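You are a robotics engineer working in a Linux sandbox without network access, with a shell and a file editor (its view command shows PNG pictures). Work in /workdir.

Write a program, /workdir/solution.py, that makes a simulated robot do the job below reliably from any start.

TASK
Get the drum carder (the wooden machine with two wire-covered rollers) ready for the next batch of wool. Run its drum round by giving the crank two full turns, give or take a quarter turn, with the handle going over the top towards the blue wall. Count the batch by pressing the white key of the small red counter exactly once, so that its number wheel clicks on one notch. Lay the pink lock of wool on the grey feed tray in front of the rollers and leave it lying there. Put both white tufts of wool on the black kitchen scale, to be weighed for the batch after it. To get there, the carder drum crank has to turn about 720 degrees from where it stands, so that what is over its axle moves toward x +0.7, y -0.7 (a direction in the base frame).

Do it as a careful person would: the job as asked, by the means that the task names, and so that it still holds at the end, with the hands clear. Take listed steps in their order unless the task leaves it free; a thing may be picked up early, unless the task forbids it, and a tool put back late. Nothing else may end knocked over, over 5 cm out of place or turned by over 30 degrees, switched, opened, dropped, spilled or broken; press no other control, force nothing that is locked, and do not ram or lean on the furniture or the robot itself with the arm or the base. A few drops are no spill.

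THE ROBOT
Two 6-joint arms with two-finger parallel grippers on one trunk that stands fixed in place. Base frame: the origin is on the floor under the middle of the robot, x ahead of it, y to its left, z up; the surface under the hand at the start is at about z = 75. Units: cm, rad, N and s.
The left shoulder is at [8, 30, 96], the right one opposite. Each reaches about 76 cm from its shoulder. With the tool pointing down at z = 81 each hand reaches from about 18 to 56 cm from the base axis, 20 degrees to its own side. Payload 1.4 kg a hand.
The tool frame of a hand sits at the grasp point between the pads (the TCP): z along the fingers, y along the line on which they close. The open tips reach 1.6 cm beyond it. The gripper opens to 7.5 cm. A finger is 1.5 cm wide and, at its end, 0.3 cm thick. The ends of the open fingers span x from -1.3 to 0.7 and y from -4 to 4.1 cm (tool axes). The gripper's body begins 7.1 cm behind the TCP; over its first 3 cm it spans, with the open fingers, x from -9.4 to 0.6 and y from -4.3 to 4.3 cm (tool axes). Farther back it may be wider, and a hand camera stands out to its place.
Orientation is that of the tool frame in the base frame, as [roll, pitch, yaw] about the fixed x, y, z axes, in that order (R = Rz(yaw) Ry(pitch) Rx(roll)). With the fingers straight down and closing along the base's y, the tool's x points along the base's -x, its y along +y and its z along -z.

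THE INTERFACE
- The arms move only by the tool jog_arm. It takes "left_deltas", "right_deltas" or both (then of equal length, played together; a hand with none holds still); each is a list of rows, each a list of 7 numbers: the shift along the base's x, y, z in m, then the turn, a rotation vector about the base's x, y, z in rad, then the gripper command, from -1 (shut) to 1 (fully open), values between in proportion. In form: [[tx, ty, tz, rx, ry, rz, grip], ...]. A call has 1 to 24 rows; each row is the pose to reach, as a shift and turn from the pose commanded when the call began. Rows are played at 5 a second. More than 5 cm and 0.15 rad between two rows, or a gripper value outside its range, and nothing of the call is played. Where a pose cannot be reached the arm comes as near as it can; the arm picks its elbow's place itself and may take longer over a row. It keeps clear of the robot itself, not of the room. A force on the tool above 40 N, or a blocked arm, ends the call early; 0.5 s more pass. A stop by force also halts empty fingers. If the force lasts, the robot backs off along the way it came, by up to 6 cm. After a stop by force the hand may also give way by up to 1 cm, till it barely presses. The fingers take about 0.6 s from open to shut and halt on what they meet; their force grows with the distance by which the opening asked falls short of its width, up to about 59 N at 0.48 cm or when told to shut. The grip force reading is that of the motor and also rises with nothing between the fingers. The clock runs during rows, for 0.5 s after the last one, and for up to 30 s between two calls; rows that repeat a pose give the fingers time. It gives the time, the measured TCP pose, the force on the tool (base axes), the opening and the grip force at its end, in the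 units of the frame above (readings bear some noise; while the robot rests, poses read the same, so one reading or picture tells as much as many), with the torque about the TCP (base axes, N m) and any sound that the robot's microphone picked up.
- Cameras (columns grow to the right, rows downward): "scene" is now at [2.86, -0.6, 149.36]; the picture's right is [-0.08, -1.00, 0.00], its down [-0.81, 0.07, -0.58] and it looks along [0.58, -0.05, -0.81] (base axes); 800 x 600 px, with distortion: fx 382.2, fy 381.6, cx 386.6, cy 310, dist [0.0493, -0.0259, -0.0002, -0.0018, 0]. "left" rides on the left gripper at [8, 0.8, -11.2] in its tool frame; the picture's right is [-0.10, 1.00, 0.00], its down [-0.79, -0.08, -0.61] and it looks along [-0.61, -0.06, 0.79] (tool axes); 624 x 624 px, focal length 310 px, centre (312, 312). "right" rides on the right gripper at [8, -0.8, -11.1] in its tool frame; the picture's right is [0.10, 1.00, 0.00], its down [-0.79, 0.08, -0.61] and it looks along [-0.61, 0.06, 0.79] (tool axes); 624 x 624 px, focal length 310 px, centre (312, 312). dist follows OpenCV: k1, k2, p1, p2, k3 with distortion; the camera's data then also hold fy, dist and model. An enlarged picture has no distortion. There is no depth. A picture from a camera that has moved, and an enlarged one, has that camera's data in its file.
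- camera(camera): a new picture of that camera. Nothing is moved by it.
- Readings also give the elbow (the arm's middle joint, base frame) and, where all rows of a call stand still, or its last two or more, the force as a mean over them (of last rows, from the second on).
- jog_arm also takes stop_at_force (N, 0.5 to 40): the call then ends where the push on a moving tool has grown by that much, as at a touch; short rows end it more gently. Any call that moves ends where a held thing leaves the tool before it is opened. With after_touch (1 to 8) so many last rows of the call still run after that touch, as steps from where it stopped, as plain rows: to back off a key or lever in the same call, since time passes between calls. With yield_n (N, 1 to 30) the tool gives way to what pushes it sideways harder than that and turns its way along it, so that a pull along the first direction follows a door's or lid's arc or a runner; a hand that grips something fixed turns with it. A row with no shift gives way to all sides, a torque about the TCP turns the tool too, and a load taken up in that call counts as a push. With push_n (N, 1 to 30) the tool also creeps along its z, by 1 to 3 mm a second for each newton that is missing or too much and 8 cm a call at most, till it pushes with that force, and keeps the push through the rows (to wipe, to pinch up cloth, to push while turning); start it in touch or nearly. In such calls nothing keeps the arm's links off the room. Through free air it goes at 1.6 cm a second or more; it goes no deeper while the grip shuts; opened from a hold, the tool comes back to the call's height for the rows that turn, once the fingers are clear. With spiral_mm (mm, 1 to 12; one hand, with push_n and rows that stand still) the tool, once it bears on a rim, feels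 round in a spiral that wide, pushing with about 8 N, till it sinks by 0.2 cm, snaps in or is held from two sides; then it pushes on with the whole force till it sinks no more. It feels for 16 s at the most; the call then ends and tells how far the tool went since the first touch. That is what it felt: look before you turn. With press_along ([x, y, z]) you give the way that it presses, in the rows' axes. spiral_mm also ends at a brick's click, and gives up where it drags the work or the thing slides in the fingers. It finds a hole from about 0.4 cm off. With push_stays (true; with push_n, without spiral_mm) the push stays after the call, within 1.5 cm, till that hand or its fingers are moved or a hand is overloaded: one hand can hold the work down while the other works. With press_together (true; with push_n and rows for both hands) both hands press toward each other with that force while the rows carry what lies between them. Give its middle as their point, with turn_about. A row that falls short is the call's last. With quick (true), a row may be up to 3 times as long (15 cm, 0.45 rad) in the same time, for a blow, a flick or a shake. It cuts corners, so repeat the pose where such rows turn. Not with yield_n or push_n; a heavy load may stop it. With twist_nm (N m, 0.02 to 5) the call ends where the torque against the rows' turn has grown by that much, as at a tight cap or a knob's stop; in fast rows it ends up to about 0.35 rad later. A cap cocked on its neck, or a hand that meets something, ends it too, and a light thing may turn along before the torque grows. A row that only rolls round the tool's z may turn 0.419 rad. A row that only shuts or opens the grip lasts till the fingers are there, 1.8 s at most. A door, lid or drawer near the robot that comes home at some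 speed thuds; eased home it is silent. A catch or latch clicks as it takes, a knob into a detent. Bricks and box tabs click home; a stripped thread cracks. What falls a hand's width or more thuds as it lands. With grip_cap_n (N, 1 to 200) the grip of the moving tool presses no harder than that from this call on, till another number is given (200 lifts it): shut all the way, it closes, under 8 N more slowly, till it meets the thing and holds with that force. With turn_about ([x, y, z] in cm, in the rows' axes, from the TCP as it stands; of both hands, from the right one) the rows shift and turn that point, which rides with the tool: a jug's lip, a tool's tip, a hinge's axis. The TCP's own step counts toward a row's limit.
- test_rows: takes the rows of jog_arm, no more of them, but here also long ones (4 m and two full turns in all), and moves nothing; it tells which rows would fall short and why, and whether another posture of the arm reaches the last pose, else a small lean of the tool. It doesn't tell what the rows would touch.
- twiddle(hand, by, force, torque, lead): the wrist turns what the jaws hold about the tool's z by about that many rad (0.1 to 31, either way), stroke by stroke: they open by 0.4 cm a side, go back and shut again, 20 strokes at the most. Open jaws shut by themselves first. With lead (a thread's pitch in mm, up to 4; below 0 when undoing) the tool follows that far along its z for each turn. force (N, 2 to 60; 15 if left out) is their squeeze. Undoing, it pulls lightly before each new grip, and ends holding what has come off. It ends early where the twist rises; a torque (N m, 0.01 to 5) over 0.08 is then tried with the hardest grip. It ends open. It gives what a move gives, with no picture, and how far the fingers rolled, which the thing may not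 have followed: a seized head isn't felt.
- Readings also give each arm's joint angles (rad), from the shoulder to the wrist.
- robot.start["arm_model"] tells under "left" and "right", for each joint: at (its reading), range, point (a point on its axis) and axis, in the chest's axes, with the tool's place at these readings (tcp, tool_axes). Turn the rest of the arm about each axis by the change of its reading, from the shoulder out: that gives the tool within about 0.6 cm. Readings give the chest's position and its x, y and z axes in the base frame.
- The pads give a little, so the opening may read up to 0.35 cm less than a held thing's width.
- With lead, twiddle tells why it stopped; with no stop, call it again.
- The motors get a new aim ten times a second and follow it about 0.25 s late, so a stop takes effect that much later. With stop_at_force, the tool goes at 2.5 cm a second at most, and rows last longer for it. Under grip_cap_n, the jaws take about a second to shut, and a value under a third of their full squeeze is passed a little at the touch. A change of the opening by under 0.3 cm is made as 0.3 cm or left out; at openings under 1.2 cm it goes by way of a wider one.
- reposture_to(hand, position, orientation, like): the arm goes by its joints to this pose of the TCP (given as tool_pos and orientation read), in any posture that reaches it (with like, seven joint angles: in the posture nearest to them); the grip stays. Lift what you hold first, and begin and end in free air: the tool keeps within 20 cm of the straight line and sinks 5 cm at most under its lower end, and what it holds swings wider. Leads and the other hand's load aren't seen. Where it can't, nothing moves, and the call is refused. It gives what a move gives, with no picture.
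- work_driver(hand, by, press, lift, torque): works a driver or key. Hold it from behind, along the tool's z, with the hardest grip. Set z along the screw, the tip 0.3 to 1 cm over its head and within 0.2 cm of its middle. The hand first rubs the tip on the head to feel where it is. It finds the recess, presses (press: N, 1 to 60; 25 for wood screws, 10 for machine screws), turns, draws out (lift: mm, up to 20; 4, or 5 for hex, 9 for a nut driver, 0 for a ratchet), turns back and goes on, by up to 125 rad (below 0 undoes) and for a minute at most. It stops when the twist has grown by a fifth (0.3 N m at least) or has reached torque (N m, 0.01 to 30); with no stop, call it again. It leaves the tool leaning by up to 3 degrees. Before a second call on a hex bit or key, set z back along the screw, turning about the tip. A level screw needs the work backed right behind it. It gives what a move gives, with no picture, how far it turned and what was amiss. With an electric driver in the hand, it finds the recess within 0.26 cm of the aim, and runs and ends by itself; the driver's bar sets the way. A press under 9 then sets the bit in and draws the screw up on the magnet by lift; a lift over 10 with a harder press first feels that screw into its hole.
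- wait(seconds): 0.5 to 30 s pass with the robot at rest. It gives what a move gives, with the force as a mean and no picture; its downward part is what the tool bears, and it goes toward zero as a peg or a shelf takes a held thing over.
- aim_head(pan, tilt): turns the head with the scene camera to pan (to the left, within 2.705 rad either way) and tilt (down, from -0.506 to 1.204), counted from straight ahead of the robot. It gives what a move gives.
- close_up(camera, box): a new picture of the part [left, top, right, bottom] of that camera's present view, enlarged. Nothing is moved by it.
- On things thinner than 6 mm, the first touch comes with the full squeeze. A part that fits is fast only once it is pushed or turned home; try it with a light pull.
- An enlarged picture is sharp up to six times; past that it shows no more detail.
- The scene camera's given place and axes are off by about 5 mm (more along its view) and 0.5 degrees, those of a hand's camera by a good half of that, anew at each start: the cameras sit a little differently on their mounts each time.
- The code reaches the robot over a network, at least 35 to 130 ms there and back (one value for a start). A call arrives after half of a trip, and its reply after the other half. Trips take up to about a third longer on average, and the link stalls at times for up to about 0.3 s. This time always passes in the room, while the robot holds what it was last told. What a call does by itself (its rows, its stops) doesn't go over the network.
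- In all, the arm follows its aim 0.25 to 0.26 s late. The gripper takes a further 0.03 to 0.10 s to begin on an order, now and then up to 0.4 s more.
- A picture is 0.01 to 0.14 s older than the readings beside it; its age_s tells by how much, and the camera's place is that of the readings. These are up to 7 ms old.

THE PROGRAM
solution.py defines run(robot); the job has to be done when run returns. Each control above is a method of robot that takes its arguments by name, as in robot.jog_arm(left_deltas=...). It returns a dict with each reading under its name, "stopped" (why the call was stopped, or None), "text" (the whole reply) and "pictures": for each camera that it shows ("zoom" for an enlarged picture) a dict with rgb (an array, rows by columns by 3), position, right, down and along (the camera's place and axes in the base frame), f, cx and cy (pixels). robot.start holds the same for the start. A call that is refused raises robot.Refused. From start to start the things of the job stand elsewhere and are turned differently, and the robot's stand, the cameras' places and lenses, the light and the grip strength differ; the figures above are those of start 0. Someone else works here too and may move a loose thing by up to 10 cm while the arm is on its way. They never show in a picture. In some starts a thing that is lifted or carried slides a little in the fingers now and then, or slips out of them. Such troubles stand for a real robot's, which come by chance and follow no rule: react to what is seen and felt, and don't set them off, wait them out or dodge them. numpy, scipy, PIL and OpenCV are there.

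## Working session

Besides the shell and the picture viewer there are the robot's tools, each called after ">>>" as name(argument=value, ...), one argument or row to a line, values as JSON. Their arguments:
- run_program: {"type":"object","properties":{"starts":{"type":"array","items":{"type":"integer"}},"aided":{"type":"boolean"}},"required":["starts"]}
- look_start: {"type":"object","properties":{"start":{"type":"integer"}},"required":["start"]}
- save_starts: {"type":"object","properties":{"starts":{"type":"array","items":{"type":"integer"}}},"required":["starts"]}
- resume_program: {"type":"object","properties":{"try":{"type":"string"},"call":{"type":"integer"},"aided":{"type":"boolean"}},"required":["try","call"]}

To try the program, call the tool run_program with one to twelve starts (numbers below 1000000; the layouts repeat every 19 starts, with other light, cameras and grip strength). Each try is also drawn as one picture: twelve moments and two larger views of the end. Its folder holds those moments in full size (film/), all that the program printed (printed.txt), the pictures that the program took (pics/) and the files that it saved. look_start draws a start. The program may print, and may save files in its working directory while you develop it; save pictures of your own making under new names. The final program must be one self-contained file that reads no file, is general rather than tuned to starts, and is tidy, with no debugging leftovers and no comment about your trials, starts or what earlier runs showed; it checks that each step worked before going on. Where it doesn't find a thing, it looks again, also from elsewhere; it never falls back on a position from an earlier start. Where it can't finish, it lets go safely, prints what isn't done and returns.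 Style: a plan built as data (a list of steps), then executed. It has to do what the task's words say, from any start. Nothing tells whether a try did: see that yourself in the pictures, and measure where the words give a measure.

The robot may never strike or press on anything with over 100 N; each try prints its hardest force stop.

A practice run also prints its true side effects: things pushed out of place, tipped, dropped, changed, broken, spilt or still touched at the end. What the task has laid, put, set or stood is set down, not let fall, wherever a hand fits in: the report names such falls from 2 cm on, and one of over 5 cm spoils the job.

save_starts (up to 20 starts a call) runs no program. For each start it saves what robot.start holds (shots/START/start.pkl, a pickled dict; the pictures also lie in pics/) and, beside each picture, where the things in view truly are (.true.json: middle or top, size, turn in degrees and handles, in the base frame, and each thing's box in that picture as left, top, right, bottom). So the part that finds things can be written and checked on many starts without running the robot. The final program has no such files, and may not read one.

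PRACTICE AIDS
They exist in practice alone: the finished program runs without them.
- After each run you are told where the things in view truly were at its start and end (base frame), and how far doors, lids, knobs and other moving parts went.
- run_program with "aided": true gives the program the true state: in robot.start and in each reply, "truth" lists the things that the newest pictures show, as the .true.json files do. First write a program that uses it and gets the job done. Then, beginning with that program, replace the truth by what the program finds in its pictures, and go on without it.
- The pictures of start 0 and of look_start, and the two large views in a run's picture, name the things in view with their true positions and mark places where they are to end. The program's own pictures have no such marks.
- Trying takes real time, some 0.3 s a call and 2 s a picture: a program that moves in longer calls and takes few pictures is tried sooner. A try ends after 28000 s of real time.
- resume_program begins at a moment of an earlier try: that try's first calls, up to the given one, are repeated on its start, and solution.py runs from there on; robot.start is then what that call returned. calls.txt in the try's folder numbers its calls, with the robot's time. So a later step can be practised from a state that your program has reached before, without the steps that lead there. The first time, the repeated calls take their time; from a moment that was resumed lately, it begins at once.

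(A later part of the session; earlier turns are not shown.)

```bash
cd /workdir && ls && cat head.txt geo.py see.py
```

```text
__pycache__
act.py
build.py
crank_test.py
crankplan.py
crankplan2.py
d1.py
d2.py
d3.py
d4.py
d5.py
d6.py
d7.py
d8.py
d9.py
data.py
dbg.py
dev.py
e1.py
e10.py
e2.py
e3.py
e4.py
e5.py
e6.py
e7.pkl
e7.py
e8.py
e9.py
full.py
geo.py
head.txt
kin.py
ld.py
m3.py
m4.py
m5.py
m6.py
m7.py
meas.py
meas2.py
o.png
pics
reg.py
runs
see.py
shots
solution.py
start0
tmp
tools.py
"""Gets the drum carder ready."""
import cv2
import numpy as np
from scipy.optimize import least_squares, minimize
from scipy.spatial.transform import Rotation

TABLE = 75.0
UP = np.array([0.0, 0.0, 1.0])


# ---------------------------------------------------------------- geometry

def turn(vector):
    return cv2.Rodrigues(np.asarray(vector, float))[0]


def turn_between(start, end):
    return Rotation.from_matrix(end @ start.T).as_rotvec()


def heading(angle):
    return np.array([np.cos(angle), np.sin(angle), 0.0])


def wrap(angle, period=2 * np.pi):
    return (angle + period / 2) % period - period / 2


def pointing_down(yaw, lean=0.0, toward=None):
    """Fingers down, closing across `yaw`, their tips leaning toward the heading `toward`."""
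    toward = yaw if toward is None else toward
    return turn(lean * np.cross(heading(toward), UP)) @ turn(yaw * UP) @ np.diag([-1.0, 1.0, -1.0])


class View:
    """A picture with its camera."""

    def __init__(self, rgb, position, axes, focal, centre, dist=None):
        self.rgb, self.position, self.axes = rgb, np.asarray(position, float), axes
        self.focal, self.centre, self.dist = np.asarray(focal, float), np.asarray(centre, float), dist

    @classmethod
    def of(cls, picture):
        axes = Rotation.from_matrix(np.column_stack([picture[k] for k in ("right", "down", "along")]))
        return cls(picture["rgb"], picture["position"], axes.as_matrix(),
                   (picture["f"], picture.get("fy", picture["f"])),
                   (picture["cx"], picture["cy"]), picture.get("dist"))

    def moved(self, rotation, shift):
        return View(self.rgb, self.position + shift, rotation @ self.axes, self.focal, self.centre, self.dist)

    def project(self, points):
        local = (np.asarray(points, float) - self.position) @ self.axes
        x, y = np.moveaxis(local[..., :2] / np.maximum(local[..., 2:], 1e-2), -1, 0)
        if self.dist is not None:
            k1, k2, p1, p2, k3 = self.dist
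            r = np.minimum(x * x + y * y, 2.5)
            gain = 1 + r * (k1 + r * (k2 + r * k3))
            x, y = (x * gain + 2 * p1 * x * y + p2 * (r + 2 * x * x),
                    y * gain + 2 * p2 * x * y + p1 * (r + 2 * y * y))
        return np.stack([x, y], -1) * self.focal + self.centre

    def sample(self, image, points):
        """Values of `image` where a two-dimensional array of points shows; zero outside."""
        pixels = np.clip(self.project(points), -9, 9999).astype(np.float32)
        return cv2.remap(image, pixels[..., 0], pixels[..., 1], cv2.INTER_LINEAR)


def stitch(tiles):
    """One view from enlarged pictures that share a camera pose."""
    focal = tiles[0].focal
    low = np.min([-t.centre / t.focal for t in tiles], 0)
    high = np.max([(t.rgb.shape[1::-1] - t.centre) / t.focal for t in tiles], 0)
    width, height = ((high - low) * focal).astype(int)
    centre, canvas = -low * focal, np.zeros((height, width, 3), np.uint8)
    for tile in tiles:
        scale = focal / tile.focal
        cv2.warpAffine(tile.rgb, np.c_[np.diag(scale), centre - tile.centre * scale], (width, height),
                       canvas, borderMode=cv2.BORDER_TRANSPARENT)
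    return View(canvas, tiles[0].position, tiles[0].axes, focal, centre)


class Patch:
    """What a view shows on a plane, as an image with `scale` pixels to the cm."""

    def __init__(self, view, middle, half, scale, across=(1, 0, 0), down=(0, 1, 0)):
        self.scale, self.axes = scale, np.array([across, down], float)
        half = np.ones(2) * half
        self.corner = np.asarray(middle, float) - half @ self.axes
        self.points = self.point(np.dstack(np.meshgrid(*[np.arange(2 * h * scale) for h in half])))
        self.rgb = view.sample(view.rgb, self.points)
        self.seen = view.sample((view.rgb.max(2) > 0).astype(np.uint8), self.points) > 0

    def point(self, pixel):
        return self.corner + np.asarray(pixel) / self.scale @ self.axes
from geo import *
#BEGIN
# ---------------------------------------------------------------- finding things

BENCH_MIDDLE, BENCH_HALF = np.array([50.0, -20.0, TABLE]), np.array([38.0, 50.0])
TUFT_HEIGHT, SCALE_TOP, KEY_TOP, TRAY_TOP = 2.1, TABLE + 1.8, TABLE + 6.1, TABLE + 3.0
AXLE_HEIGHT, CRANK_RADIUS, HANDLE_END = TABLE + 10.8, 6.7, 16.7
TOWARD_WALL = np.arctan2(-0.7, 0.7)


def at_height(point, z):
    return np.array([point[0], point[1], z])


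def warmth(rgb, blur=1.0):
    """About 0 on grey, white and blue; 0.3 and more on wood and on the table's paint."""
    red, green, blue = np.moveaxis(cv2.GaussianBlur(rgb.astype(np.float32), (0, 0), blur), -1, 0)
    top = np.maximum(red, green)
    return np.clip((top - blue) / (top + 12), 0, 0.5)


def redness(rgb):
    """Positive on pink and red, about 0 on grey, white, wood and yellow."""
    red, green, blue = np.moveaxis(rgb.astype(np.float32), -1, 0)
    return (red - green - np.maximum(green - blue, 0)) / (red + 20)


def box_mean(image, scale, angle, length, width, along=0.0, aside=0.0):
    """At each pixel, the mean over a turned and shifted rectangle (cm)."""
    reach = int(scale * np.hypot(abs(along) + length / 2, abs(aside) + width / 2)) + 2
    y, x = np.mgrid[-reach:reach + 1, -reach:reach + 1] / scale
    a, b = x * np.cos(angle) + y * np.sin(angle), y * np.cos(angle) - x * np.sin(angle)
    kernel = (np.clip((length / 2 - abs(a - along)) * scale + 0.5, 0, 1)
              * np.clip((width / 2 - abs(b - aside)) * scale + 0.5, 0, 1))
    return cv2.filter2D(image, -1, (kernel / kernel.sum()).astype(np.float32))


def ring_means(image, scale, radius, size, count=8):
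    """At each pixel, the means over small squares spaced round a circle (cm)."""
    return np.array([box_mean(image, scale, a, size, size, radius) for a in np.arange(count) * 2 * np.pi / count])


def line_kernel(angle, reach):
    kernel = np.zeros((2 * reach + 1,) * 2, np.uint8)
    columns, rows = (np.rint(np.outer(heading(angle)[:2], np.arange(-reach, reach + 1))) + reach).astype(int)
    kernel[rows, columns] = 1
    return kernel


def peak(score):
    row, column = np.unravel_index(score.argmax(), score.shape)
    return np.array([column, row], float), float(score[row, column])


def shrink(image, factor):
    return cv2.resize(image.astype(np.float32), None, fx=1 / factor, fy=1 / factor, interpolation=cv2.INTER_AREA)


class Tuft:
    def __init__(self, middle, yaw, pinkness, score):
        self.middle, self.yaw, self.pinkness, self.score = middle, yaw, pinkness, score


def split_fibres(rgb):
    """The blue level, in which wool stands out, as its solid part and its thin bright lines."""
    level = np.log(cv2.GaussianBlur(rgb[..., 2].astype(np.float32), (0, 0), 0.6) + 25)
    solid = cv2.morphologyEx(level, cv2.MORPH_OPEN, cv2.getStructuringElement(cv2.MORPH_ELLIPSE, (5, 5)))
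    return solid, np.clip(level - solid - 0.06, 0, 0.3)


def examine_tuft(view, middle, yaw, contrast):
    """Score a pale spindle: real wool has loose fibres all round it, pointing every way."""
    patch = Patch(view, middle, (7, 4), 14, heading(yaw), heading(yaw + np.pi / 2))
    fibres = split_fibres(patch.rgb)[1]
    local = (patch.points - middle) @ patch.axes.T / (4.6, 2.1)
    radius, sector = np.linalg.norm(local, axis=2), np.arctan2(local[..., 1], local[..., 0]) // (np.pi / 4) % 8
    fringe = abs(radius - 1) < 0.25
    all_round = sorted(fibres[fringe & (sector == k)].mean() for k in range(8))[2]
    squared = (cv2.Sobel(fibres, -1, 1, 0) + 1j * cv2.Sobel(fibres, -1, 0, 1)) ** 2
    real, imaginary, power = (cv2.GaussianBlur(part.copy(), (0, 0), 8)[fringe]
                              for part in (squared.real, squared.imag, abs(squared)))
    combed = np.hypot(real, imaginary).sum() / (power.sum() + 1e-6)
    score = contrast * min(all_round / 0.025, 1) * np.clip((0.6 - combed) / 0.25, 0, 1)
    pale = patch.rgb[..., 2] > patch.rgb[..., 0] / 2
    return Tuft(middle, yaw, np.percentile((redness(patch.rgb) * pale)[radius < 0.75], 90), score)


def find_tufts(view, middle, half, floor, least):
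    """The tufts of wool that lie at the height `floor`, the likeliest first."""
    patch = Patch(view, at_height(middle, floor + TUFT_HEIGHT / 2), half, 12)
    level, fibres = (shrink(part, 3) for part in split_fibres(patch.rgb))
    angles, scores = np.radians(np.arange(0, 180, 6)), []
    level -= np.max([cv2.morphologyEx(level, cv2.MORPH_OPEN, line_kernel(a, 26)) for a in angles], 0)
    for angle in angles:
        core = [box_mean(level, 4, angle, 3.2, 2.2, along) for along in (-1.6, 1.6)]
        flanks = [box_mean(level, 4, angle, 5.5, 1.0, 0, aside) for aside in (-2.1, 2.1)]
        ends = [box_mean(fibres, 4, angle, 2.4, 3.4, along) for along in (-3.8, 3.8)]
        contrast = (np.min(core, 0) + np.mean(core, 0) - np.max(flanks, 0) - np.mean(flanks, 0)) / 2
        scores.append(contrast * np.sqrt(np.clip(np.min(ends, 0) / 0.04, 0, 1)))
    best, angle_at = np.max(scores, 0), angles[np.argmax(scores, 0)]
    tufts = []
    for _ in range(16):
        pixel, contrast = peak(best)
        yaw = angle_at[int(pixel[1]), int(pixel[0])]
        cv2.ellipse(best, (tuple(pixel), (48, 24), np.degrees(yaw)), 0, -1)
        tufts.append(examine_tuft(view, patch.point(pixel * 3 + 1), yaw, contrast))
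    return sorted((tuft for tuft in tufts if tuft.score > least), key=lambda tuft: -tuft.score)


def find_key(view, middle=BENCH_MIDDLE, half=BENCH_HALF, least=0.03):
    """The top of a white disc with red round it."""
    patch = Patch(view, at_height(middle, KEY_TOP), half, 8)
    level = np.log(patch.rgb[..., 2].astype(np.float32) + 25)
    disc = ring_means(level, 8, 0.55, 0.4).min(0)
    contrast = disc - np.sort(ring_means(level, 8, 1.5, 0.4), 0)[-3]
    red = np.median(ring_means(redness(patch.rgb), 8, 1.6, 0.5), 0)
    pixel, score = peak(cv2.GaussianBlur(np.maximum(contrast, 0) * np.clip(red, 0, 0.25), (0, 0), 1))
    say("keyscore %.3f" % score)  #DBG
    return patch.point(pixel) if score > least else None


class Scale:
    """The middle of its pan, and the heading from its display to that pan."""

    def __init__(self, centre, yaw):
        self.pan, self.yaw = centre + 1.9 * heading(yaw), yaw

    def along(self, point):
        return (point - self.pan) @ heading(self.yaw)

    def bears(self, point, margin=0.0):
        across = (point - self.pan) @ heading(self.yaw + np.pi / 2)
        return abs(self.along(point) + 1.9) < 11 - margin and abs(across) < 8.5 - margin


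def find_scale(view, before=None, least=0.1):
    """A dark rectangle. Its bright display tells its ends apart, unless it has been seen before."""
    patch = Patch(view, at_height(BENCH_MIDDLE, SCALE_TOP), BENCH_HALF, 6)
    colour = shrink(warmth(patch.rgb), 2)
    found = []
    for angle in np.radians(np.arange(0, 180, 4)):
        sides = [(16, 1.2, 0, side * 8.5, 0, side) for side in (-1, 1)]
        sides += [(1.2, 12, side * 11, 0, side, 0) for side in (-1, 1)]
        steps = [box_mean(colour, 3, angle, l, w, a + 0.8 * da, b + 0.8 * db)
                 - box_mean(colour, 3, angle, l, w, a - 0.8 * da, b - 0.8 * db) for l, w, a, b, da, db in sides]
        found.append((*peak((np.min(steps, 0) + np.mean(steps, 0)) / 2), angle))
    pixel, score, angle = max(found, key=lambda entry: entry[1])
    if score < least:
        return None
    centre = patch.point(pixel * 2 + 0.5)
    if before is not None:
        return Scale(centre, before.yaw + wrap(angle - before.yaw, np.pi))
    top = Patch(view, centre, (10, 7), 3, heading(angle), heading(angle + np.pi / 2)).rgb[..., 1].astype(np.float32)
    bright = cv2.blur(top, (5, 15))
    return Scale(centre, angle if bright[:, :10].max() > bright[:, -10:].max() else angle + np.pi)


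class Carder:
    """Its axes: `feed` from the tray to the drum, `side` out along the crank handle, and up."""

    def __init__(self, x, y, yaw):
        self.origin, self.yaw = np.array([x, y, 0.0]), yaw
        self.feed, self.side = heading(yaw), heading(yaw - np.pi / 2)

    def place(self, local):
        return self.origin + np.asarray(local, float) @ np.array([self.feed, self.side, UP])

    def local(self, points):
        return np.moveaxis((points - self.origin) @ np.array([self.feed, self.side, UP]).T, -1, 0)

    @staticmethod
    def rim(along):
        """The height of the side boards."""
        return TABLE + np.interp(along, [-25.2, -17, -3.8], [4.3, 8.4, 13.6])

    def on_tray(self, point, margin=0.0):
        along, out, _ = self.local(point)
        return -25.4 + margin < along < -13 - margin and abs(out) < 7.6 - margin

    def gap(self, points):
        """How far points stay from the side boards and the rollers."""
        along, out, height = self.local(points)
        boards = np.maximum(-25.4 - along, abs(abs(out) - 8.6) - 1.1)
        rollers = np.maximum(-15.0 - along, abs(out) - 9.0)
        return np.maximum(np.minimum(boards, rollers), height - self.rim(along))

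    def handle(self, angle, out):
        return self.place([CRANK_RADIUS * np.sin(angle), out, AXLE_HEIGHT + CRANK_RADIUS * np.cos(angle)])


def carder_marks():
    """Rows of points on the carder, each with a direction and a colour channel.

    Channel 0: outlines, with the direction to their brighter side.
    Channel 1: the green belt round its pulley, with the direction across it.
    """
    rim = lambda u, w: (u, w, Carder.rim(u))
    drum_top = lambda w: (6.3, w, AXLE_HEIGHT + 6.3)
    lines = [(rim(-24, -9), rim(-17, -9), (0, 1, 0), 0), (rim(-17, -9), rim(-7, -9), (0, 1, 0), 0),
             (rim(-24.5, 7.6), rim(-17, 7.6), (0, 1, 0), 0), (rim(-17, 7.6), rim(-5, 7.6), (0, 1, 0), 0),
             (drum_top(-6), drum_top(6), (-0.7, 0, -0.7), 0),
             ((-10, 9.6, TABLE + 10.9), (-4, 9.6, TABLE + 10.3), UP, 1)]
    marks = [(np.linspace(a, b, 12), np.array(direction), channel) for a, b, direction, channel in lines]
    angles = np.radians(np.linspace(95, 215, 12))
    outward = np.column_stack([np.cos(angles), 0 * angles, np.sin(angles)])
    marks.append(((-11.5, 9.6, TABLE + 6.9) + 4.2 * outward, outward, 1))
    return marks


def find_carder(view, least=0.3):
    red, green, blue = np.moveaxis(cv2.GaussianBlur(view.rgb.astype(np.float32), (0, 0), 1), -1, 0)
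    channels = [np.log(red + 25), np.clip(6 * (green - np.maximum(red, blue)) / (green + 25), 0, 1.5)]
    marks = carder_marks()

    def fit(images, origins, yaw, gap):
        carder, scores = Carder(0, 0, yaw), []
        for points, directions, channel in marks:
            look = lambda by: view.sample(images[channel], origins[:, None] + carder.place(points + by * directions))
            step = look(0) - np.maximum(look(-1), look(1)) if channel else look(gap) - look(-gap)
            scores.append(np.tanh(2 * step).mean(1))
        return (np.mean(scores, 0) + np.sort(scores, 0)[1]) / 2

    coarse = [cv2.GaussianBlur(image, (0, 0), 4) for image in channels]
    origins = np.array([[x, y, 0.0] for x in np.arange(45, 100, 0.7) for y in np.arange(-60, 20, 0.7)])
    found = []
    for yaw in TOWARD_WALL + np.radians(np.arange(-32, 33, 4)):
        score = fit(coarse, origins, yaw, 0.7)
        found.append((score.max(), *origins[score.argmax(), :2], yaw))
    pose = np.array(max(found)[1:])
    for images, gap in ((coarse, 0.5), (channels, 0.2)):
        result = minimize(lambda p: -fit(images, np.array([[p[0], p[1], 0]]), p[2], gap)[0], pose, method="Nelder-Mead",
                          options={"initial_simplex": [pose, *(pose + np.diag([0.4, 0.4, 0.03]))]})
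        pose = result.x
    say("carder", pose, "%.2f" % -result.fun)  #DBG
    return Carder(*pose) if -result.fun > least else None


def find_handle(view, carder, least=0.08):
    """The grey pin in the end of the wooden handle: its place, and the crank's angle from the top."""
    axle = carder.place([0, HANDLE_END, AXLE_HEIGHT])
    patch = Patch(view, axle, CRANK_RADIUS + 3, 16, carder.feed, UP)
    colour = warmth(patch.rgb, 0.7)
    score = np.sort(ring_means(colour, 16, 0.68, 0.15), 0)[1] - ring_means(colour, 16, 0.2, 0.15).max(0)
    off_circle = abs(np.linalg.norm(patch.points - axle, axis=2) - CRANK_RADIUS)
    pixel, score = peak(cv2.GaussianBlur(score, (0, 0), 1) * (off_circle < 1.5))
    if score < least:
        return None
    pin = patch.point(pixel)
    say("handlescore %.2f" % score)  #DBG
    return pin, np.arctan2((pin - axle) @ carder.feed, pin[2] - AXLE_HEIGHT)


class TableMap:
    """Landmarks in the table's pattern as the head saw them; they tell where the hand's camera truly is."""
    SCALE = 12

    def __init__(self, view):
        self.places, self.descriptors = self.landmarks(Patch(view, BENCH_MIDDLE, BENCH_HALF, self.SCALE))

    @staticmethod
    def landmarks(patch):
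        grey = cv2.createCLAHE(3, (16, 16)).apply(cv2.cvtColor(patch.rgb, cv2.COLOR_RGB2GRAY))
        mask = cv2.erode(patch.seen.astype(np.uint8), np.ones((9, 9)))
        keys, descriptors = cv2.SIFT_create(contrastThreshold=0.01).detectAndCompute(grey, mask)
        return patch.point(np.reshape([key.pt for key in keys], (-1, 2))), descriptors

    def locate(self, view):
        """The view with its camera's pose corrected, or None where too little of the table shows."""
        patch = Patch(view, at_height(view.position, TABLE), 42, self.SCALE)
        places, descriptors = self.landmarks(patch)
        if len(places) < 30:
            return None
        pairs = np.array([(a.queryIdx, a.trainIdx) for a, b in cv2.BFMatcher().knnMatch(descriptors, self.descriptors, k=2)
                          if a.distance < 0.85 * b.distance], int).reshape(-1, 2)
        seen, known = places[pairs[:, 0]], self.places[pairs[:, 1]]
        close = np.linalg.norm(seen - known, axis=1) < 10
        seen, known = seen[close], known[close]
        if len(seen) < 30:
            return None
        inliers = cv2.findHomography(seen[:, :2], known[:, :2], cv2.RANSAC, 0.25)[1].ravel() > 0
        if inliers.sum() < 30:
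            return None
        pixels, known = view.project(seen[inliers]), known[inliers]
        fit = least_squares(lambda x: (view.moved(turn(x[:3]), x[3:]).project(known) - pixels).ravel(),
                            np.zeros(6), loss="soft_l1")
        self.stat = inliers.sum(), np.median(abs(fit.fun))  #DBG
        if np.median(abs(fit.fun)) > 2 or np.linalg.norm(fit.x[:3]) > 0.3 or np.linalg.norm(fit.x[3:]) > 6:
            return None
        return view.moved(turn(fit.x[:3]), fit.x[3:])
```

```bash
cd /workdir && cat act.py dbg.py build.py
```

```text
from see import *
#BEGIN
# ---------------------------------------------------------------- the arm

class Trouble(Exception):
    """An attempt went wrong; its step may be tried again."""


class Arm:
    """The right arm. Poses are true ones: the joint readings plus the offsets that its camera has shown."""
    JOINTS = [0, 1, 3, 4, 5, 6]
    STIFFNESS = np.array([80.0, 80.0, 80.0, 10.0, 10.0, 10.0])

    def __init__(self, robot):
        model, chest = robot.start["arm_model"]["right"], np.array(robot.start["chest position"])
        self.rest, self.limits, self.pivots, self.hinges = (
            np.array(model[key], float)[self.JOINTS] for key in ("at", "range", "point", "axis"))
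        self.pivots += chest
        self.hinges /= np.linalg.norm(self.hinges, axis=1, keepdims=True)
        self.tcp = np.array(model["tcp"]) + chest
        self.tool = Rotation.from_matrix(np.array(model["tool_axes"]).T).as_matrix()
        self.robot, self.reply = robot, robot.start
        self.aim, self.offsets, self.opening = self.readings(), np.zeros(6), 7.5
        self.sounds = []

    def readings(self):
        return np.array(self.reply["right_joint angles"])[self.JOINTS]

    def angles(self):
        return self.readings() + self.offsets

    def pose(self):
        return self.forward(self.angles())[:2]

    def width(self):
        return self.reply["right_gripper_width"]

    def heard(self, sound):
        return any(sound in heard for heard in self.sounds)

    def settle(self):
        self.reply = self.robot.wait(seconds=0.7)

    def forward(self, angles):
        """The TCP, the tool's axes and the Jacobian."""
        rotation, shift, pivots, hinges = np.eye(3), np.zeros(3), [], []
        for pivot, hinge, change in zip(self.pivots, self.hinges, angles - self.rest):
            pivots.append(rotation @ pivot + shift)
            hinges.append(rotation @ hinge)
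            step = turn(hinges[-1] * change)
            rotation, shift = step @ rotation, step @ (shift - pivots[-1]) + pivots[-1]
        position, hinges = rotation @ self.tcp + shift, np.array(hinges)
        return position, rotation @ self.tool, np.vstack([np.cross(hinges, position - pivots).T, hinges.T])

    def solve(self, position, axes, seed=None, margin=0.03):
        """The angles that come nearest to a pose, and how far they fall short."""
        weights = np.array([1, 1, 1, 20, 20, 20.0])
        angles = np.array([self.bearing(position), 1.0, 1.5, 0.5, 1.57, 0.0]) if seed is None else seed
        for _ in range(60):
            at, facing, jacobian = self.forward(angles)
            error = weights * np.r_[position - at, turn_between(facing, axes)]
            if np.linalg.norm(error) < 0.01:
                break
            jacobian = weights[:, None] * jacobian
            step = np.linalg.solve(jacobian.T @ jacobian + 2 * np.eye(6), jacobian.T @ error)
            angles = np.clip(angles + step * min(1, 0.3 / abs(step).max()),
                             *(self.limits + self.offsets[:, None] + (margin, -margin)).T)
        return angles, np.linalg.norm(error)

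    def bearing(self, position):
        return np.arctan2(*(position - self.pivots[0])[1::-1])

    def reaches(self, position, axes):
        """With the elbow well bent: near full stretch neither the pose nor the force reads true."""
        angles, shortfall = self.solve(position, axes, margin=0.1)
        return shortfall < 0.1 and angles[2] - self.offsets[2] > 1.0

    def play(self, aims, opening=None, **options):
        """Command these joint readings in turn; return why the arm stopped early, if it did."""
        self.opening = self.opening if opening is None else opening
        path = [self.aim]
        for aim in aims:
            aim = np.clip(aim, *self.limits.T)
            before, after = self.forward(path[-1]), self.forward(aim)
            parts = max(np.linalg.norm(after[0] - before[0]) / 4.5,
                        np.linalg.norm(turn_between(before[1], after[1])) / 0.13)
            path += list(np.linspace(path[-1], aim, int(parts) + 2)[1:])
        for first in range(1, len(path), 24):
            part, (origin, facing, _) = path[first:first + 24], self.forward(self.aim)
            rows = [[*(at - origin) / 100, *turn_between(facing, axes), self.opening / 3.75 - 1]
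                    for at, axes, _ in map(self.forward, part)]
            self.reply = self.robot.jog_arm(right_deltas=np.array(rows).tolist(), **options)
            self.aim = part[-1]
            self.sounds.append(self.reply.get("heard") or "")
            stop = self.reply["stopped"] or ("out of reach" if "out of reach" in self.reply["text"] else None)
            if stop:
                say("STOP", stop[:90], self.pose()[0], self.reply["right_contact_force"])  #DBG
                self.aim = self.readings()
                return stop
        return None

    def move(self, position, axes=None, opening=None, step=4.0, lag=0.0):
        """Go in a straight line; `lag` is added to every joint's command."""
        angles, (start, facing) = self.angles(), self.pose()
        first, last = angles, self.solve(position, facing if axes is None else axes)[0]
        count = int(max(np.linalg.norm(position - start) / step, abs(last - first).max() / 0.12)) + 1
        aims = []
        for share in np.arange(1, count + 1) / count:
            between = first + share * (last - first)
            angles = self.solve(start + share * (self.forward(last)[0] - start), self.forward(between)[1], between)[0]
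            aims.append(angles - self.offsets + lag)
        stop = self.play(aims, opening)
        if stop:
            raise Trouble(stop)

    def creep(self, position, axes, tolerance=0.25, step=1.0, tries=5):
        """Go slowly to a pose nearby, and make up for the sag and the friction of the joints."""
        self.move(position, axes, step=step, lag=self.aim - self.readings())
        target = self.solve(position, axes, self.angles())[0]
        for _ in range(tries):
            miss = np.linalg.norm(self.pose()[0] - position)
            if miss < tolerance:
                break
            stop = self.play([self.aim + (target - self.angles()) * min(1, 0.8 / miss)])
            if stop:
                raise Trouble(stop)
        say("creep", self.pose()[0] - position, np.degrees(self.readings()[2]).round())  #DBG

    def grip(self, opening, force=None):
        options = {} if force is None else {"grip_cap_n": force}
        self.play([self.aim] * (7 if opening == 0 else 3), opening, **options)

    def corrected(self, view):
        """A view of the hand's camera, moved from where the readings put it to where it truly is."""
        (read, read_axes, _), (true, true_axes) = self.forward(self.readings()), self.pose()
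        rotation = true_axes @ read_axes.T
        return view.moved(rotation, true + rotation @ (view.position - read) - view.position)

    def calibrate(self, believed, located):
        position, axes = self.pose()
        rotation = located.axes @ believed.axes.T
        angles = self.solve(located.position + rotation @ (position - believed.position), rotation @ axes,
                            self.angles(), margin=-0.3)[0]
        self.offsets = angles - self.readings()
        say("calib", self.pose()[0] - position, np.degrees(self.offsets).round())  #DBG


# ---------------------------------------------------------------- the crank

class CrankGrip:
    """Carries the crank's handle round its circle with the hand's orientation fixed.

    The fingers lie above and below the handle and form a slot. Where the circle runs across the
    slot they push the handle as a loose cage; where it runs along the slot they hold it lightly.
    The handle turns in the fingers and rolls along them, so its depth in the slot is tracked too.
    """
    DIP, SLANT, OUT = np.radians(17), np.radians(39), 15.2
    STEP, PLAY, SQUEEZE, HANDLE_RADIUS = np.radians(18), 0.6, 8, 1.0

    def __init__(self, arm, carder):
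        self.arm, self.carder = arm, carder
        self.slot = np.cos(self.DIP) * carder.feed - np.sin(self.DIP) * UP
        self.normal = np.sin(self.DIP) * carder.feed + np.cos(self.DIP) * UP
        along = np.cos(self.SLANT) * self.slot - np.sin(self.SLANT) * carder.side
        self.axes = np.column_stack([np.cross(-self.normal, along), -self.normal, along])
        self.centre = carder.place([0, self.OUT, AXLE_HEIGHT]) + 0.5 * self.axes[:, 0]
        self.angle, self.depth, self.lag, self.holding = 0.0, 0.0, np.zeros(6), False
        self.pushes = [2.2, 2.8, 3.0, 4.2]

    def point(self, angle, depth=0.0, across=0.0):
        phase = angle - self.DIP
        return (self.centre + (CRANK_RADIUS * np.sin(phase) + depth) * self.slot
                + (CRANK_RADIUS * np.cos(phase) + across) * self.normal)

    def sight(self, pin, angle):
        """Take the handle's place and angle from a picture."""
        self.angle += wrap(angle - self.angle)
        self.centre += pin - self.carder.handle(self.angle, HANDLE_END) - self.shift()

    def shift(self):
        return self.centre - self.carder.place([0, self.OUT, AXLE_HEIGHT]) - 0.5 * self.axes[:, 0]

    def best_depth(self, angle):
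        """Shallow where the handle is about to roll inward, deep where it is about to roll out."""
        return np.interp(np.degrees(angle - self.DIP) % 360,
                         [0, 45, 75, 105, 135, 180, 225, 315, 360], [0, 0.3, 0, 0, 0.5, 0.1, -0.1, -0.3, 0])

    def hold(self):
        self.arm.grip(0, self.SQUEEZE)
        self.holding = True
        if not 1.6 < self.arm.width() < 2.5:
            raise Trouble("the crank's handle is not between the fingers")

    def recentre(self):
        self.arm.play([self.arm.readings() + self.lag] * 2, 4.0)
        self.holding = False
        self.arm.creep(self.point(self.angle, self.best_depth(self.angle)), self.axes, 0.35, tries=3)
        self.depth = (self.arm.pose()[0] - self.point(self.angle)) @ self.slot

    def advance(self, limit):
        """One short stroke, with the soft joints wound up by the push that the crank needs."""
        arm, goal = self.arm, min(self.angle + self.STEP, limit)
        phase = (self.angle + goal) / 2 - self.DIP
        quarter = int(round(phase / (np.pi / 2))) % 4
        roll, cage = [(self.HANDLE_RADIUS, 0), (0, -1), (-self.HANDLE_RADIUS, 0), (0, 1)][quarter]
        if not cage and not self.holding:
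            self.hold()
        self.holding = not cage
        across = cage * self.PLAY / 2
        depth = self.best_depth(goal) if cage else self.depth + roll * (goal - self.angle)
        aims, angles = [], arm.angles()
        for share in (1 / 3, 2 / 3, 1):
            angle = self.angle + share * (goal - self.angle)
            point = self.point(angle, self.depth + share * (depth - self.depth), across)
            angles = arm.solve(point, self.axes, angles)[0]
            way = cage * self.normal if cage else np.cos(angle) * self.carder.feed - np.sin(angle) * UP
            torques = arm.forward(angles)[2][:3].T @ (self.pushes[quarter] * way) / 100
            aims.append(angles - arm.offsets + self.lag + torques / arm.STIFFNESS)
        stop = arm.play(aims, 2 * self.HANDLE_RADIUS + self.PLAY if cage else 0)
        position = arm.pose()[0]

        def misfit(angle):
            miss = position - self.point(angle, depth if cage else self.depth + roll * (angle - self.angle), across)
            return np.hypot(miss @ self.slot / (1.0 if cage else 0.3), miss @ self.normal / (0.2 if cage else 0.4))

        self.angle = min(self.angle + np.radians(np.arange(-10, 50, 0.5)), key=misfit)
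        miss = position - self.point(self.angle)
        self.depth = miss @ self.slot
        self.pushes[quarter] = np.clip(self.pushes[quarter] + 3.5 * (goal - self.angle), 0.5, 9)
        say("%d>%d" % (np.degrees(goal), np.degrees(self.angle)), truth_crank(arm.robot), "HC"[abs(cage)], "d%.1f n%.1f w%.1f f%.1f g%.2f" % (self.depth, miss @ self.normal, miss @ self.carder.side, self.pushes[quarter], arm.width()))  #DBG
        if (stop and "left the tool" not in stop) or arm.width() < 1.4:
            raise Trouble(stop or "the crank's handle slipped out")
        if self.angle < limit - 0.1 and max(abs(self.depth - self.best_depth(self.angle)),
                                            abs(miss @ self.carder.side)) > 0.7:
            self.recentre()

    def turn_to(self, limit):
        self.hold()
        self.centre += ((self.arm.pose()[0] - self.point(self.angle)) @ self.normal) * self.normal
        self.depth = (self.arm.pose()[0] - self.point(self.angle)) @ self.slot
        progress = [self.angle]
        while self.angle < limit - 0.1:
            self.advance(limit)
            progress.append(self.angle)
            if len(progress) > 8 and progress[-1] - progress[-8] < 0.1:
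                raise Trouble("the crank does not turn")


# ---------------------------------------------------------------- the job

PARK = np.array([24.0, -48.0, 100.0]), pointing_down(np.radians(-45), np.radians(15))
HEAD_POSES = [(-0.25, 0.9), (-0.1, 1.0), (-0.4, 0.8)]
CLEAR_HEIGHT, CARRY_HEIGHT, CLUTTER_TOP = TABLE + 16, TABLE + 10, TABLE + 3.3
FINGER_TIP, PINK = 1.6, 0.115
FINGERS = np.array([(x, side * y, z) for side in (-1, 0, 1) for x, y, z in (
    (0.6, 2.8, 1.0), (0.6, 4.0, -2.0), (-2.0, 3.5, 0.0), (-4.0, 4.0, -2.0))])
HAND_BODY = np.array([(x, middle + side * y, z) for side in (-1, 0, 1) for x, middle, y, z in (
    (0.6, 0, 5.0, -5.5), (0.6, 0, 4.3, -9.0), (-6.0, 0, 4.5, -3.8), (-9.4, 0, 4.3, -5.5), (9.7, -0.8, 2.3, -9.8))])


def lowest_tip(axes, opening):
    """How far the lowest corner of the fingertips lies under the TCP."""
    return max(-axes[2] @ (x, y, FINGER_TIP) for x in (-1.0, 0.65) for y in (-opening / 2, opening / 2))


def drawn_back(position, axes, height):
    """A hand's place drawn back along its fingers, at 45 degrees at least, up to a height."""
    back = -axes[:2, 2] / max(np.linalg.norm(axes[:2, 2]), -axes[2, 2])
    return position + max(height - position[2], 0) * np.r_[back, 1]


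class Job:
    def __init__(self, robot):
        self.robot, self.arm = robot, Arm(robot)
        self.view = self.map = self.carder = self.crank = self.crank_goal = None
        self.key = self.scale = self.put_back = None
        self.fresh, self.counted, self.laid = False, False, []

    # -- looking

    def survey(self, head=HEAD_POSES[0]):
        """Move the arm out of sight and take a sharp picture of the whole bench with the head."""
        self.travel(*PARK)
        self.robot.aim_head(pan=head[0], tilt=head[1])
        wide = View.of(self.robot.camera(camera="scene")["pictures"]["scene"])
        corners = [[20, 25, TABLE], [20, -55, TABLE], [85, -52, TABLE], [70, 28, TABLE], [90, -20, 97]]
        self.view = self.enlarge("scene", wide, corners, 2)
        self.map, self.fresh = TableMap(self.view), True
        keep("survey", self.view)  #DBG

    def enlarge(self, camera, view, points, parts):
< truncated lines 292-341 >
...s over and come down."""
        here, facing = self.arm.pose()
        if np.linalg.norm(position - here) > 3:
            self.fresh = False
        if here[2] < height - 2:
            self.arm.move(drawn_back(here, facing, height))
        if position[2] < height - 2:
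            self.arm.move(drawn_back(position, axes, height), axes, opening)
        self.arm.move(position, axes, opening)

    # -- the crank

    def sight_handle(self, distance):
        crank = self.crank
        self.travel(crank.point(crank.angle) - distance * crank.axes[:, 2], crank.axes, 5.5, height=0)
        view, located = self.hand_view()
        found = find_handle(view, self.carder)
        if found is None or not (located or distance < 10):
            raise Trouble("the crank's handle is not to be seen")
        crank.sight(*found)
        say("handle", np.degrees(found[1]).round(), crank.shift())  #DBG

    def turn_crank(self, turns):
        arm = self.arm
        if self.crank is None:
            self.carder = self.find("the carder", find_carder)
            self.crank = CrankGrip(arm, self.carder)
        crank = self.crank
        self.sight_handle(14)
        if self.crank_goal is None:
            self.crank_goal = crank.angle + turns * 2 * np.pi
        if self.crank_goal - crank.angle > np.radians(30):
            try:
                self.sight_handle(8)
                arm.creep(crank.point(crank.angle) - 4 * crank.axes[:, 2], crank.axes, 0.4)
                arm.creep(crank.point(crank.angle, crank.best_depth(crank.angle)), crank.axes)
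                crank.lag = arm.aim - arm.readings()
                crank.turn_to(self.crank_goal)
            finally:
                arm.play([arm.readings() + crank.lag] * 3, 5.5)
                arm.move(arm.pose()[0] - 8 * crank.axes[:, 2], step=2, lag=crank.lag)
            self.sight_handle(14)
        if abs(self.crank_goal - crank.angle) > np.radians(45):
            raise Trouble("the crank has not ended where it should")

    # -- the counter

    def press_key(self):
        if self.counted:
            return
        arm = self.arm
        key = self.find("the counter's key", find_key)
        yaw = arm.bearing(key)
        axes = next((axes for axes in (pointing_down(yaw, lean) for lean in np.radians([0, 10, 20, 30]))
                     if arm.reaches(key + 6 * UP, axes)), None)
        if axes is None:
            raise Trouble("the counter's key is out of reach")
        self.travel(key - axes @ (2.0, 0, 9.0), axes, 0)
        for distance in (None, 4.5):
            if distance:
                arm.creep(key - axes @ (0, 0, distance), axes, 0.2)
            view, located = self.hand_view()
            key = find_key(self.hand_close_up(view, key, 3.2), key, 3.2, 0.015)
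            if key is None or not (located or distance):
                raise Trouble("the counter's key is not where it was")
        touch = key + lowest_tip(axes, 0) * UP
        arm.creep(touch + 0.8 * UP, axes, 0.2)
        arm.sounds.clear()
        lag = arm.aim - arm.readings()
        try:
            for depth in np.arange(-0.4, 3.0, 0.3):
                clicked = arm.heard("click")
                arm.move(touch - depth * UP, axes, lag=lag)
                say("press %.1f" % depth, arm.pose()[0] - touch, arm.sounds[-1])  #DBG
                if clicked or touch[2] - arm.pose()[0][2] > 1.3:
                    break
        finally:
            self.counted = arm.heard("click")
            arm.move(touch + 6 * UP, axes, step=1.5)
        if not self.counted:
            raise Trouble("the counter did not click")

    # -- the wool

    def tufts(self, view):
        """The tufts in a view, each at the height of what it lies on."""
        on_tray, on_scale = self.carder.on_tray, self.scale.bears
        found = []
        for floor, lies_there, middle, half, least in (
                (TRAY_TOP, on_tray, self.carder.place([-20, 0, 0]), 14, 0.05),
                (SCALE_TOP, on_scale, self.scale.pan, 18, 0.18),
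                (TABLE, lambda point: not on_tray(point) and not on_scale(point), BENCH_MIDDLE, BENCH_HALF, 0.12)):
            found += [tuft for tuft in find_tufts(view, middle, half, floor, least) if lies_there(tuft.middle)
                      and all(np.linalg.norm((tuft.middle - other.middle)[:2]) > 2.8 for other in found)]
        say("tufts", *["%s %d p%.2f s%.2f" % (t.middle.round(1), np.degrees(t.yaw), t.pinkness, t.score) for t in found])  #DBG
        return sorted(found, key=lambda tuft: -tuft.score)

    def laid_among(self, tufts):
        """Those that lie where the hand has set one down."""
        nearest = [(min(tufts, key=lambda tuft: np.linalg.norm(tuft.middle - spot)), spot) for spot in self.laid]
        return [tuft for tuft in tufts
                if any(tuft is other and np.linalg.norm(tuft.middle - spot) < 3.0 for other, spot in nearest)]

    def crowding(self, position, axes):
        """By how much the hand comes nearer than it should to the counter, the carder or low things."""
        fingers, body = position + FINGERS @ axes.T, position + HAND_BODY @ axes.T
        points = np.vstack([fingers, body])
        counter = np.maximum(np.linalg.norm((points - self.key)[:, :2], axis=1) - 5.0, points[:, 2] - KEY_TOP)
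        return sum(max(1.5 - gap.min(), 0) for gap in (counter, self.carder.gap(points), body[:, 2] - CLUTTER_TOP))

    def choose_grasp(self, tuft, wanted_lean):
        """The hand pose across a tuft that leans most nearly as wanted."""
        options, bearing = [], self.arm.bearing(tuft.middle)
        for yaw, lean, aside in product((tuft.yaw, tuft.yaw + np.pi), np.radians(np.arange(-10, 51, 5)),
                                        np.radians([0, -8, 8, -16, 16])):
            axes = turn(aside * heading(yaw)) @ pointing_down(yaw, lean)
            position = tuft.middle - 0.8 * axes[:, 2]
            position[2] = tuft.middle[2] - TUFT_HEIGHT / 2 + 0.35 + lowest_tip(axes, 5)
            options.append((abs(lean - wanted_lean) + 2 * abs(aside) + 0.2 * abs(wrap(yaw - bearing)), position, axes))
        return self.best_pose(options, "the wool")

    def choose_release(self, tuft, grasp, spot, yaw):
        """The hand pose that lays a tuft on a spot, as level and as nearly along `yaw` as can be."""
        options, (position, axes) = [], grasp
        outward = np.cross(heading(self.arm.bearing(spot)), UP)
        for flip, skew, tilt in product((0, np.pi), np.radians([0, -10, 10, -20, 20, -30, 30]),
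                                        np.radians(np.arange(0, 46, 3))):
            change = turn(tilt * outward) @ turn((yaw + flip + skew - tuft.yaw) * UP)
            at = spot + change @ (position - tuft.middle) + (2.5 * abs(change @ heading(tuft.yaw))[2] - 0.2) * UP
            options.append((tilt + 0.5 * abs(skew), at, change @ axes))
        return self.best_pose(options, "the place for the wool")

    def best_pose(self, options, name):
        for _, position, axes in sorted(options, key=lambda option: option[0] + 0.3 * self.crowding(*option[1:])):
            if self.arm.reaches(position, axes) and self.arm.reaches(position + 3 * UP, axes):
                say("pose", name, position, axes[:, 2], "crowd %.1f" % self.crowding(position, axes))  #DBG
                return position, axes
        raise Trouble(f"{name} is out of reach")

    def sight_tuft(self, tuft, within, must_locate):
        view, located = self.hand_view()
        floor = tuft.middle[2] - TUFT_HEIGHT / 2
        seen = find_tufts(self.hand_close_up(view, tuft.middle, 8), tuft.middle, 13, floor, 0.03)
        say("near", *["%s %d s%.2f" % ((t.middle - tuft.middle).round(1), np.degrees(wrap(t.yaw - tuft.yaw, np.pi)), t.score) for t in seen])  #DBG
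        near = [other for other in seen if np.linalg.norm(other.middle - tuft.middle) < within]
        if not near or (must_locate and not located):
            raise Trouble("the wool is not where it was")
        return near[0]

    def pick(self, tuft, lean):
        """Take a tuft up, after a look from afar and one from just above it."""
        arm = self.arm
        position, axes = self.choose_grasp(tuft, lean)
        self.travel(position - axes @ (2.5, 0, 10.0), axes, 5.0)
        tuft = self.sight_tuft(tuft, 2.2, True)
        position, axes = self.choose_grasp(tuft, lean)
        arm.move(position + 4.5 * UP, axes)
        arm.creep(position + 3 * UP, axes, 0.3)
        self.sight_tuft(tuft, 1.5, False)
        arm.creep(position, axes, 0.3, tries=2)
        arm.grip(0, 12)
        self.put_back = arm.pose()
        say("shut", arm.width(), self.put_back[0] - position, truth_wool(self.robot))  #DBG
        self.check_held()
        lifted = self.put_back[0] + 3 * UP
        arm.move(lifted, axes, step=1.5)
        arm.move(drawn_back(lifted, axes, CARRY_HEIGHT), axes, step=2)
        self.check_held()
        return tuft, (position, axes)

    def set_down(self, tuft, grasp, spot, yaw):
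        arm = self.arm
        position, axes = self.choose_release(tuft, grasp, spot, yaw)
        fault(self, drawn_back(position + 3 * UP, axes, CARRY_HEIGHT + 1), axes)  #DBG
        self.travel(drawn_back(position + 3 * UP, axes, CARRY_HEIGHT + 1), axes, height=CARRY_HEIGHT)
        self.check_held()
        self.hand_view()
        arm.creep(position + 2.5 * UP, axes, 0.4)
        self.check_held()
        arm.creep(position, axes, 0.4, tries=2)
        self.check_held()
        say("down", arm.width(), arm.reply["right_contact_force"], truth_wool(self.robot))  #DBG
        arm.grip(arm.width() + 2.0)
        self.put_back = None
        self.laid.append(spot)
        arm.move(arm.pose()[0] + 3 * UP, step=1.5, lag=arm.aim - arm.readings())

    def check_held(self):
        if self.arm.width() < 0.8:
            raise Trouble("there is no wool in the fingers")

    def take_stock(self):
        self.key = self.find("the counter's key", find_key)
        self.scale = self.find("the scale", lambda view: find_scale(view, self.scale))

    def stray_pink_lock(self):
        """The pink lock, unless it has been laid on the tray."""
        self.take_stock()
        lock = self.find("the pink lock", lambda view: next((t for t in self.tufts(view) if t.pinkness > PINK), None))
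        return None if self.laid_among([lock]) and self.carder.on_tray(lock.middle, 1.3) else lock

    def lay_pink_lock(self):
        lock = self.stray_pink_lock()
        if lock:
            spot = self.carder.place([-21.8, 0.5, TRAY_TOP + TUFT_HEIGHT / 2])
            self.set_down(*self.pick(lock, np.radians(30)), spot, self.carder.yaw + np.pi / 2)
            if self.stray_pink_lock():
                raise Trouble("the pink lock does not lie on the tray")

    def white_tufts(self):
        """Those that have been laid on the scale's pan, and the others."""
        def both(view):
            white = [tuft for tuft in self.tufts(view) if tuft.pinkness <= PINK]
            return white[:2] if len(white) >= 2 else None

        self.take_stock()
        white = self.find("one of the white tufts", both)
        done = [tuft for tuft in self.laid_among(white)
                if self.scale.bears(tuft.middle, 3.0) and self.scale.along(tuft.middle) > -5.5]
        return done, [tuft for tuft in white if tuft not in done]

    def weigh_white_tufts(self, count):
        done, waiting = self.white_tufts()
        if len(done) < count:
            scale = self.scale
            tuft = min(waiting, key=lambda tuft: np.linalg.norm(tuft.middle - scale.pan))
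            other = next(other for other in done + waiting if other is not tuft)
            taken = scale.along(other.middle) if scale.bears(other.middle) else -3.2
            along = np.clip(taken - np.copysign(6.4, taken), -4.2, 4.2)
            spot = scale.pan + along * heading(scale.yaw) + TUFT_HEIGHT / 2 * UP
            self.set_down(*self.pick(tuft, np.radians(5)), spot, scale.yaw + np.pi / 2)
            if len(self.white_tufts()[0]) < count:
                raise Trouble("a white tuft does not lie on the scale")

    def see_to_wool(self):
        self.lay_pink_lock()
        self.weigh_white_tufts(2)
        self.travel(*PARK)

    def let_go(self):
        """After a mishap: set down whatever is still held, and open the hand."""
        arm, place, self.put_back = self.arm, self.put_back, None
        if place is not None:
            if arm.width() > 0.8:
                self.travel(*place, height=CARRY_HEIGHT)
            arm.grip(5.0)


PLAN = [
    ("turn the crank two full turns", Job.turn_crank, {"turns": 2}),
    ("press the counter's key once", Job.press_key, {}),
    ("lay the pink lock on the feed tray", Job.lay_pink_lock, {}),
    ("put the first white tuft on the scale", Job.weigh_white_tufts, {"count": 1}),
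    ("put the second white tuft on the scale", Job.weigh_white_tufts, {"count": 2}),
    ("see that all the wool still lies in its place, with the hand clear", Job.see_to_wool, {}),
]
ATTEMPTS = 8


def run(robot):
    job = Job(robot)
    for index, (name, action, arguments) in enumerate(PLAN):
        for _ in range(ATTEMPTS):
            try:
                action(job, **arguments)
                break
            except (Trouble, robot.Refused) as trouble:
                print(f"{name}: {trouble}")
                say("TROUBLE", name, trouble, truth_wool(robot))  #DBG
                job.let_go()
        else:
            print("Not done: " + "; ".join(step[0] for step in PLAN[index:]))
            return
    print("All steps are done.")
import pickle as _pk
np.set_printoptions(precision=1,suppress=True,linewidth=250)
_N=[0]
def say(*a):
    with open('trace.txt','a') as f: print(*a,file=f)
def keep(tag,v):
    _N[0]+=1;d=dict(v.__dict__);d['rgb']=cv2.imencode('.png',v.rgb)[1];_pk.dump(d,open('v%02d_%s.pkl'%(_N[0],tag),'wb'))
def truth_crank(robot):
    if 'truth' not in robot.start: return ''
    return [round(t['now']) for t in robot.camera(camera='right').get('truth',[]) if 'drum crank' in t['name']]
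def truth_wool(robot):
    if 'truth' not in robot.start: return ''
    return [(t['centre'],t['tilt']) for t in robot.camera(camera='right').get('truth',[]) if 'wool' in t['name']]
FAULTS=[]
def fault(job,goal,axes):
    """test only: drop the wool part way"""
    if FAULTS:
        share=FAULTS.pop(0)
        if share is not None:
            p,A=job.arm.pose()
            job.arm.move(p+share*(goal-p),turn(share*turn_between(A,axes))@A); job.arm.grip(4.0); job.arm.grip(0); say('FAULT',share,job.arm.pose()[0],truth_wool(job.robot))
import sys
final=len(sys.argv)>1
g=open('geo.py').read().replace('import cv2\n','from itertools import product\n\nimport cv2\n',1)
s=open('head.txt').read()+g+'\n\n'+open('see.py').read().split('#BEGIN\n')[1]+'\n\n'+open('act.py').read().split('#BEGIN\n')[1]
if final: s=''.join(l for l in s.splitlines(True) if not l.rstrip().endswith('#DBG'))
else: s+='\n\n'+open('dbg.py').read()
open('solution.py','w').write(s)
```

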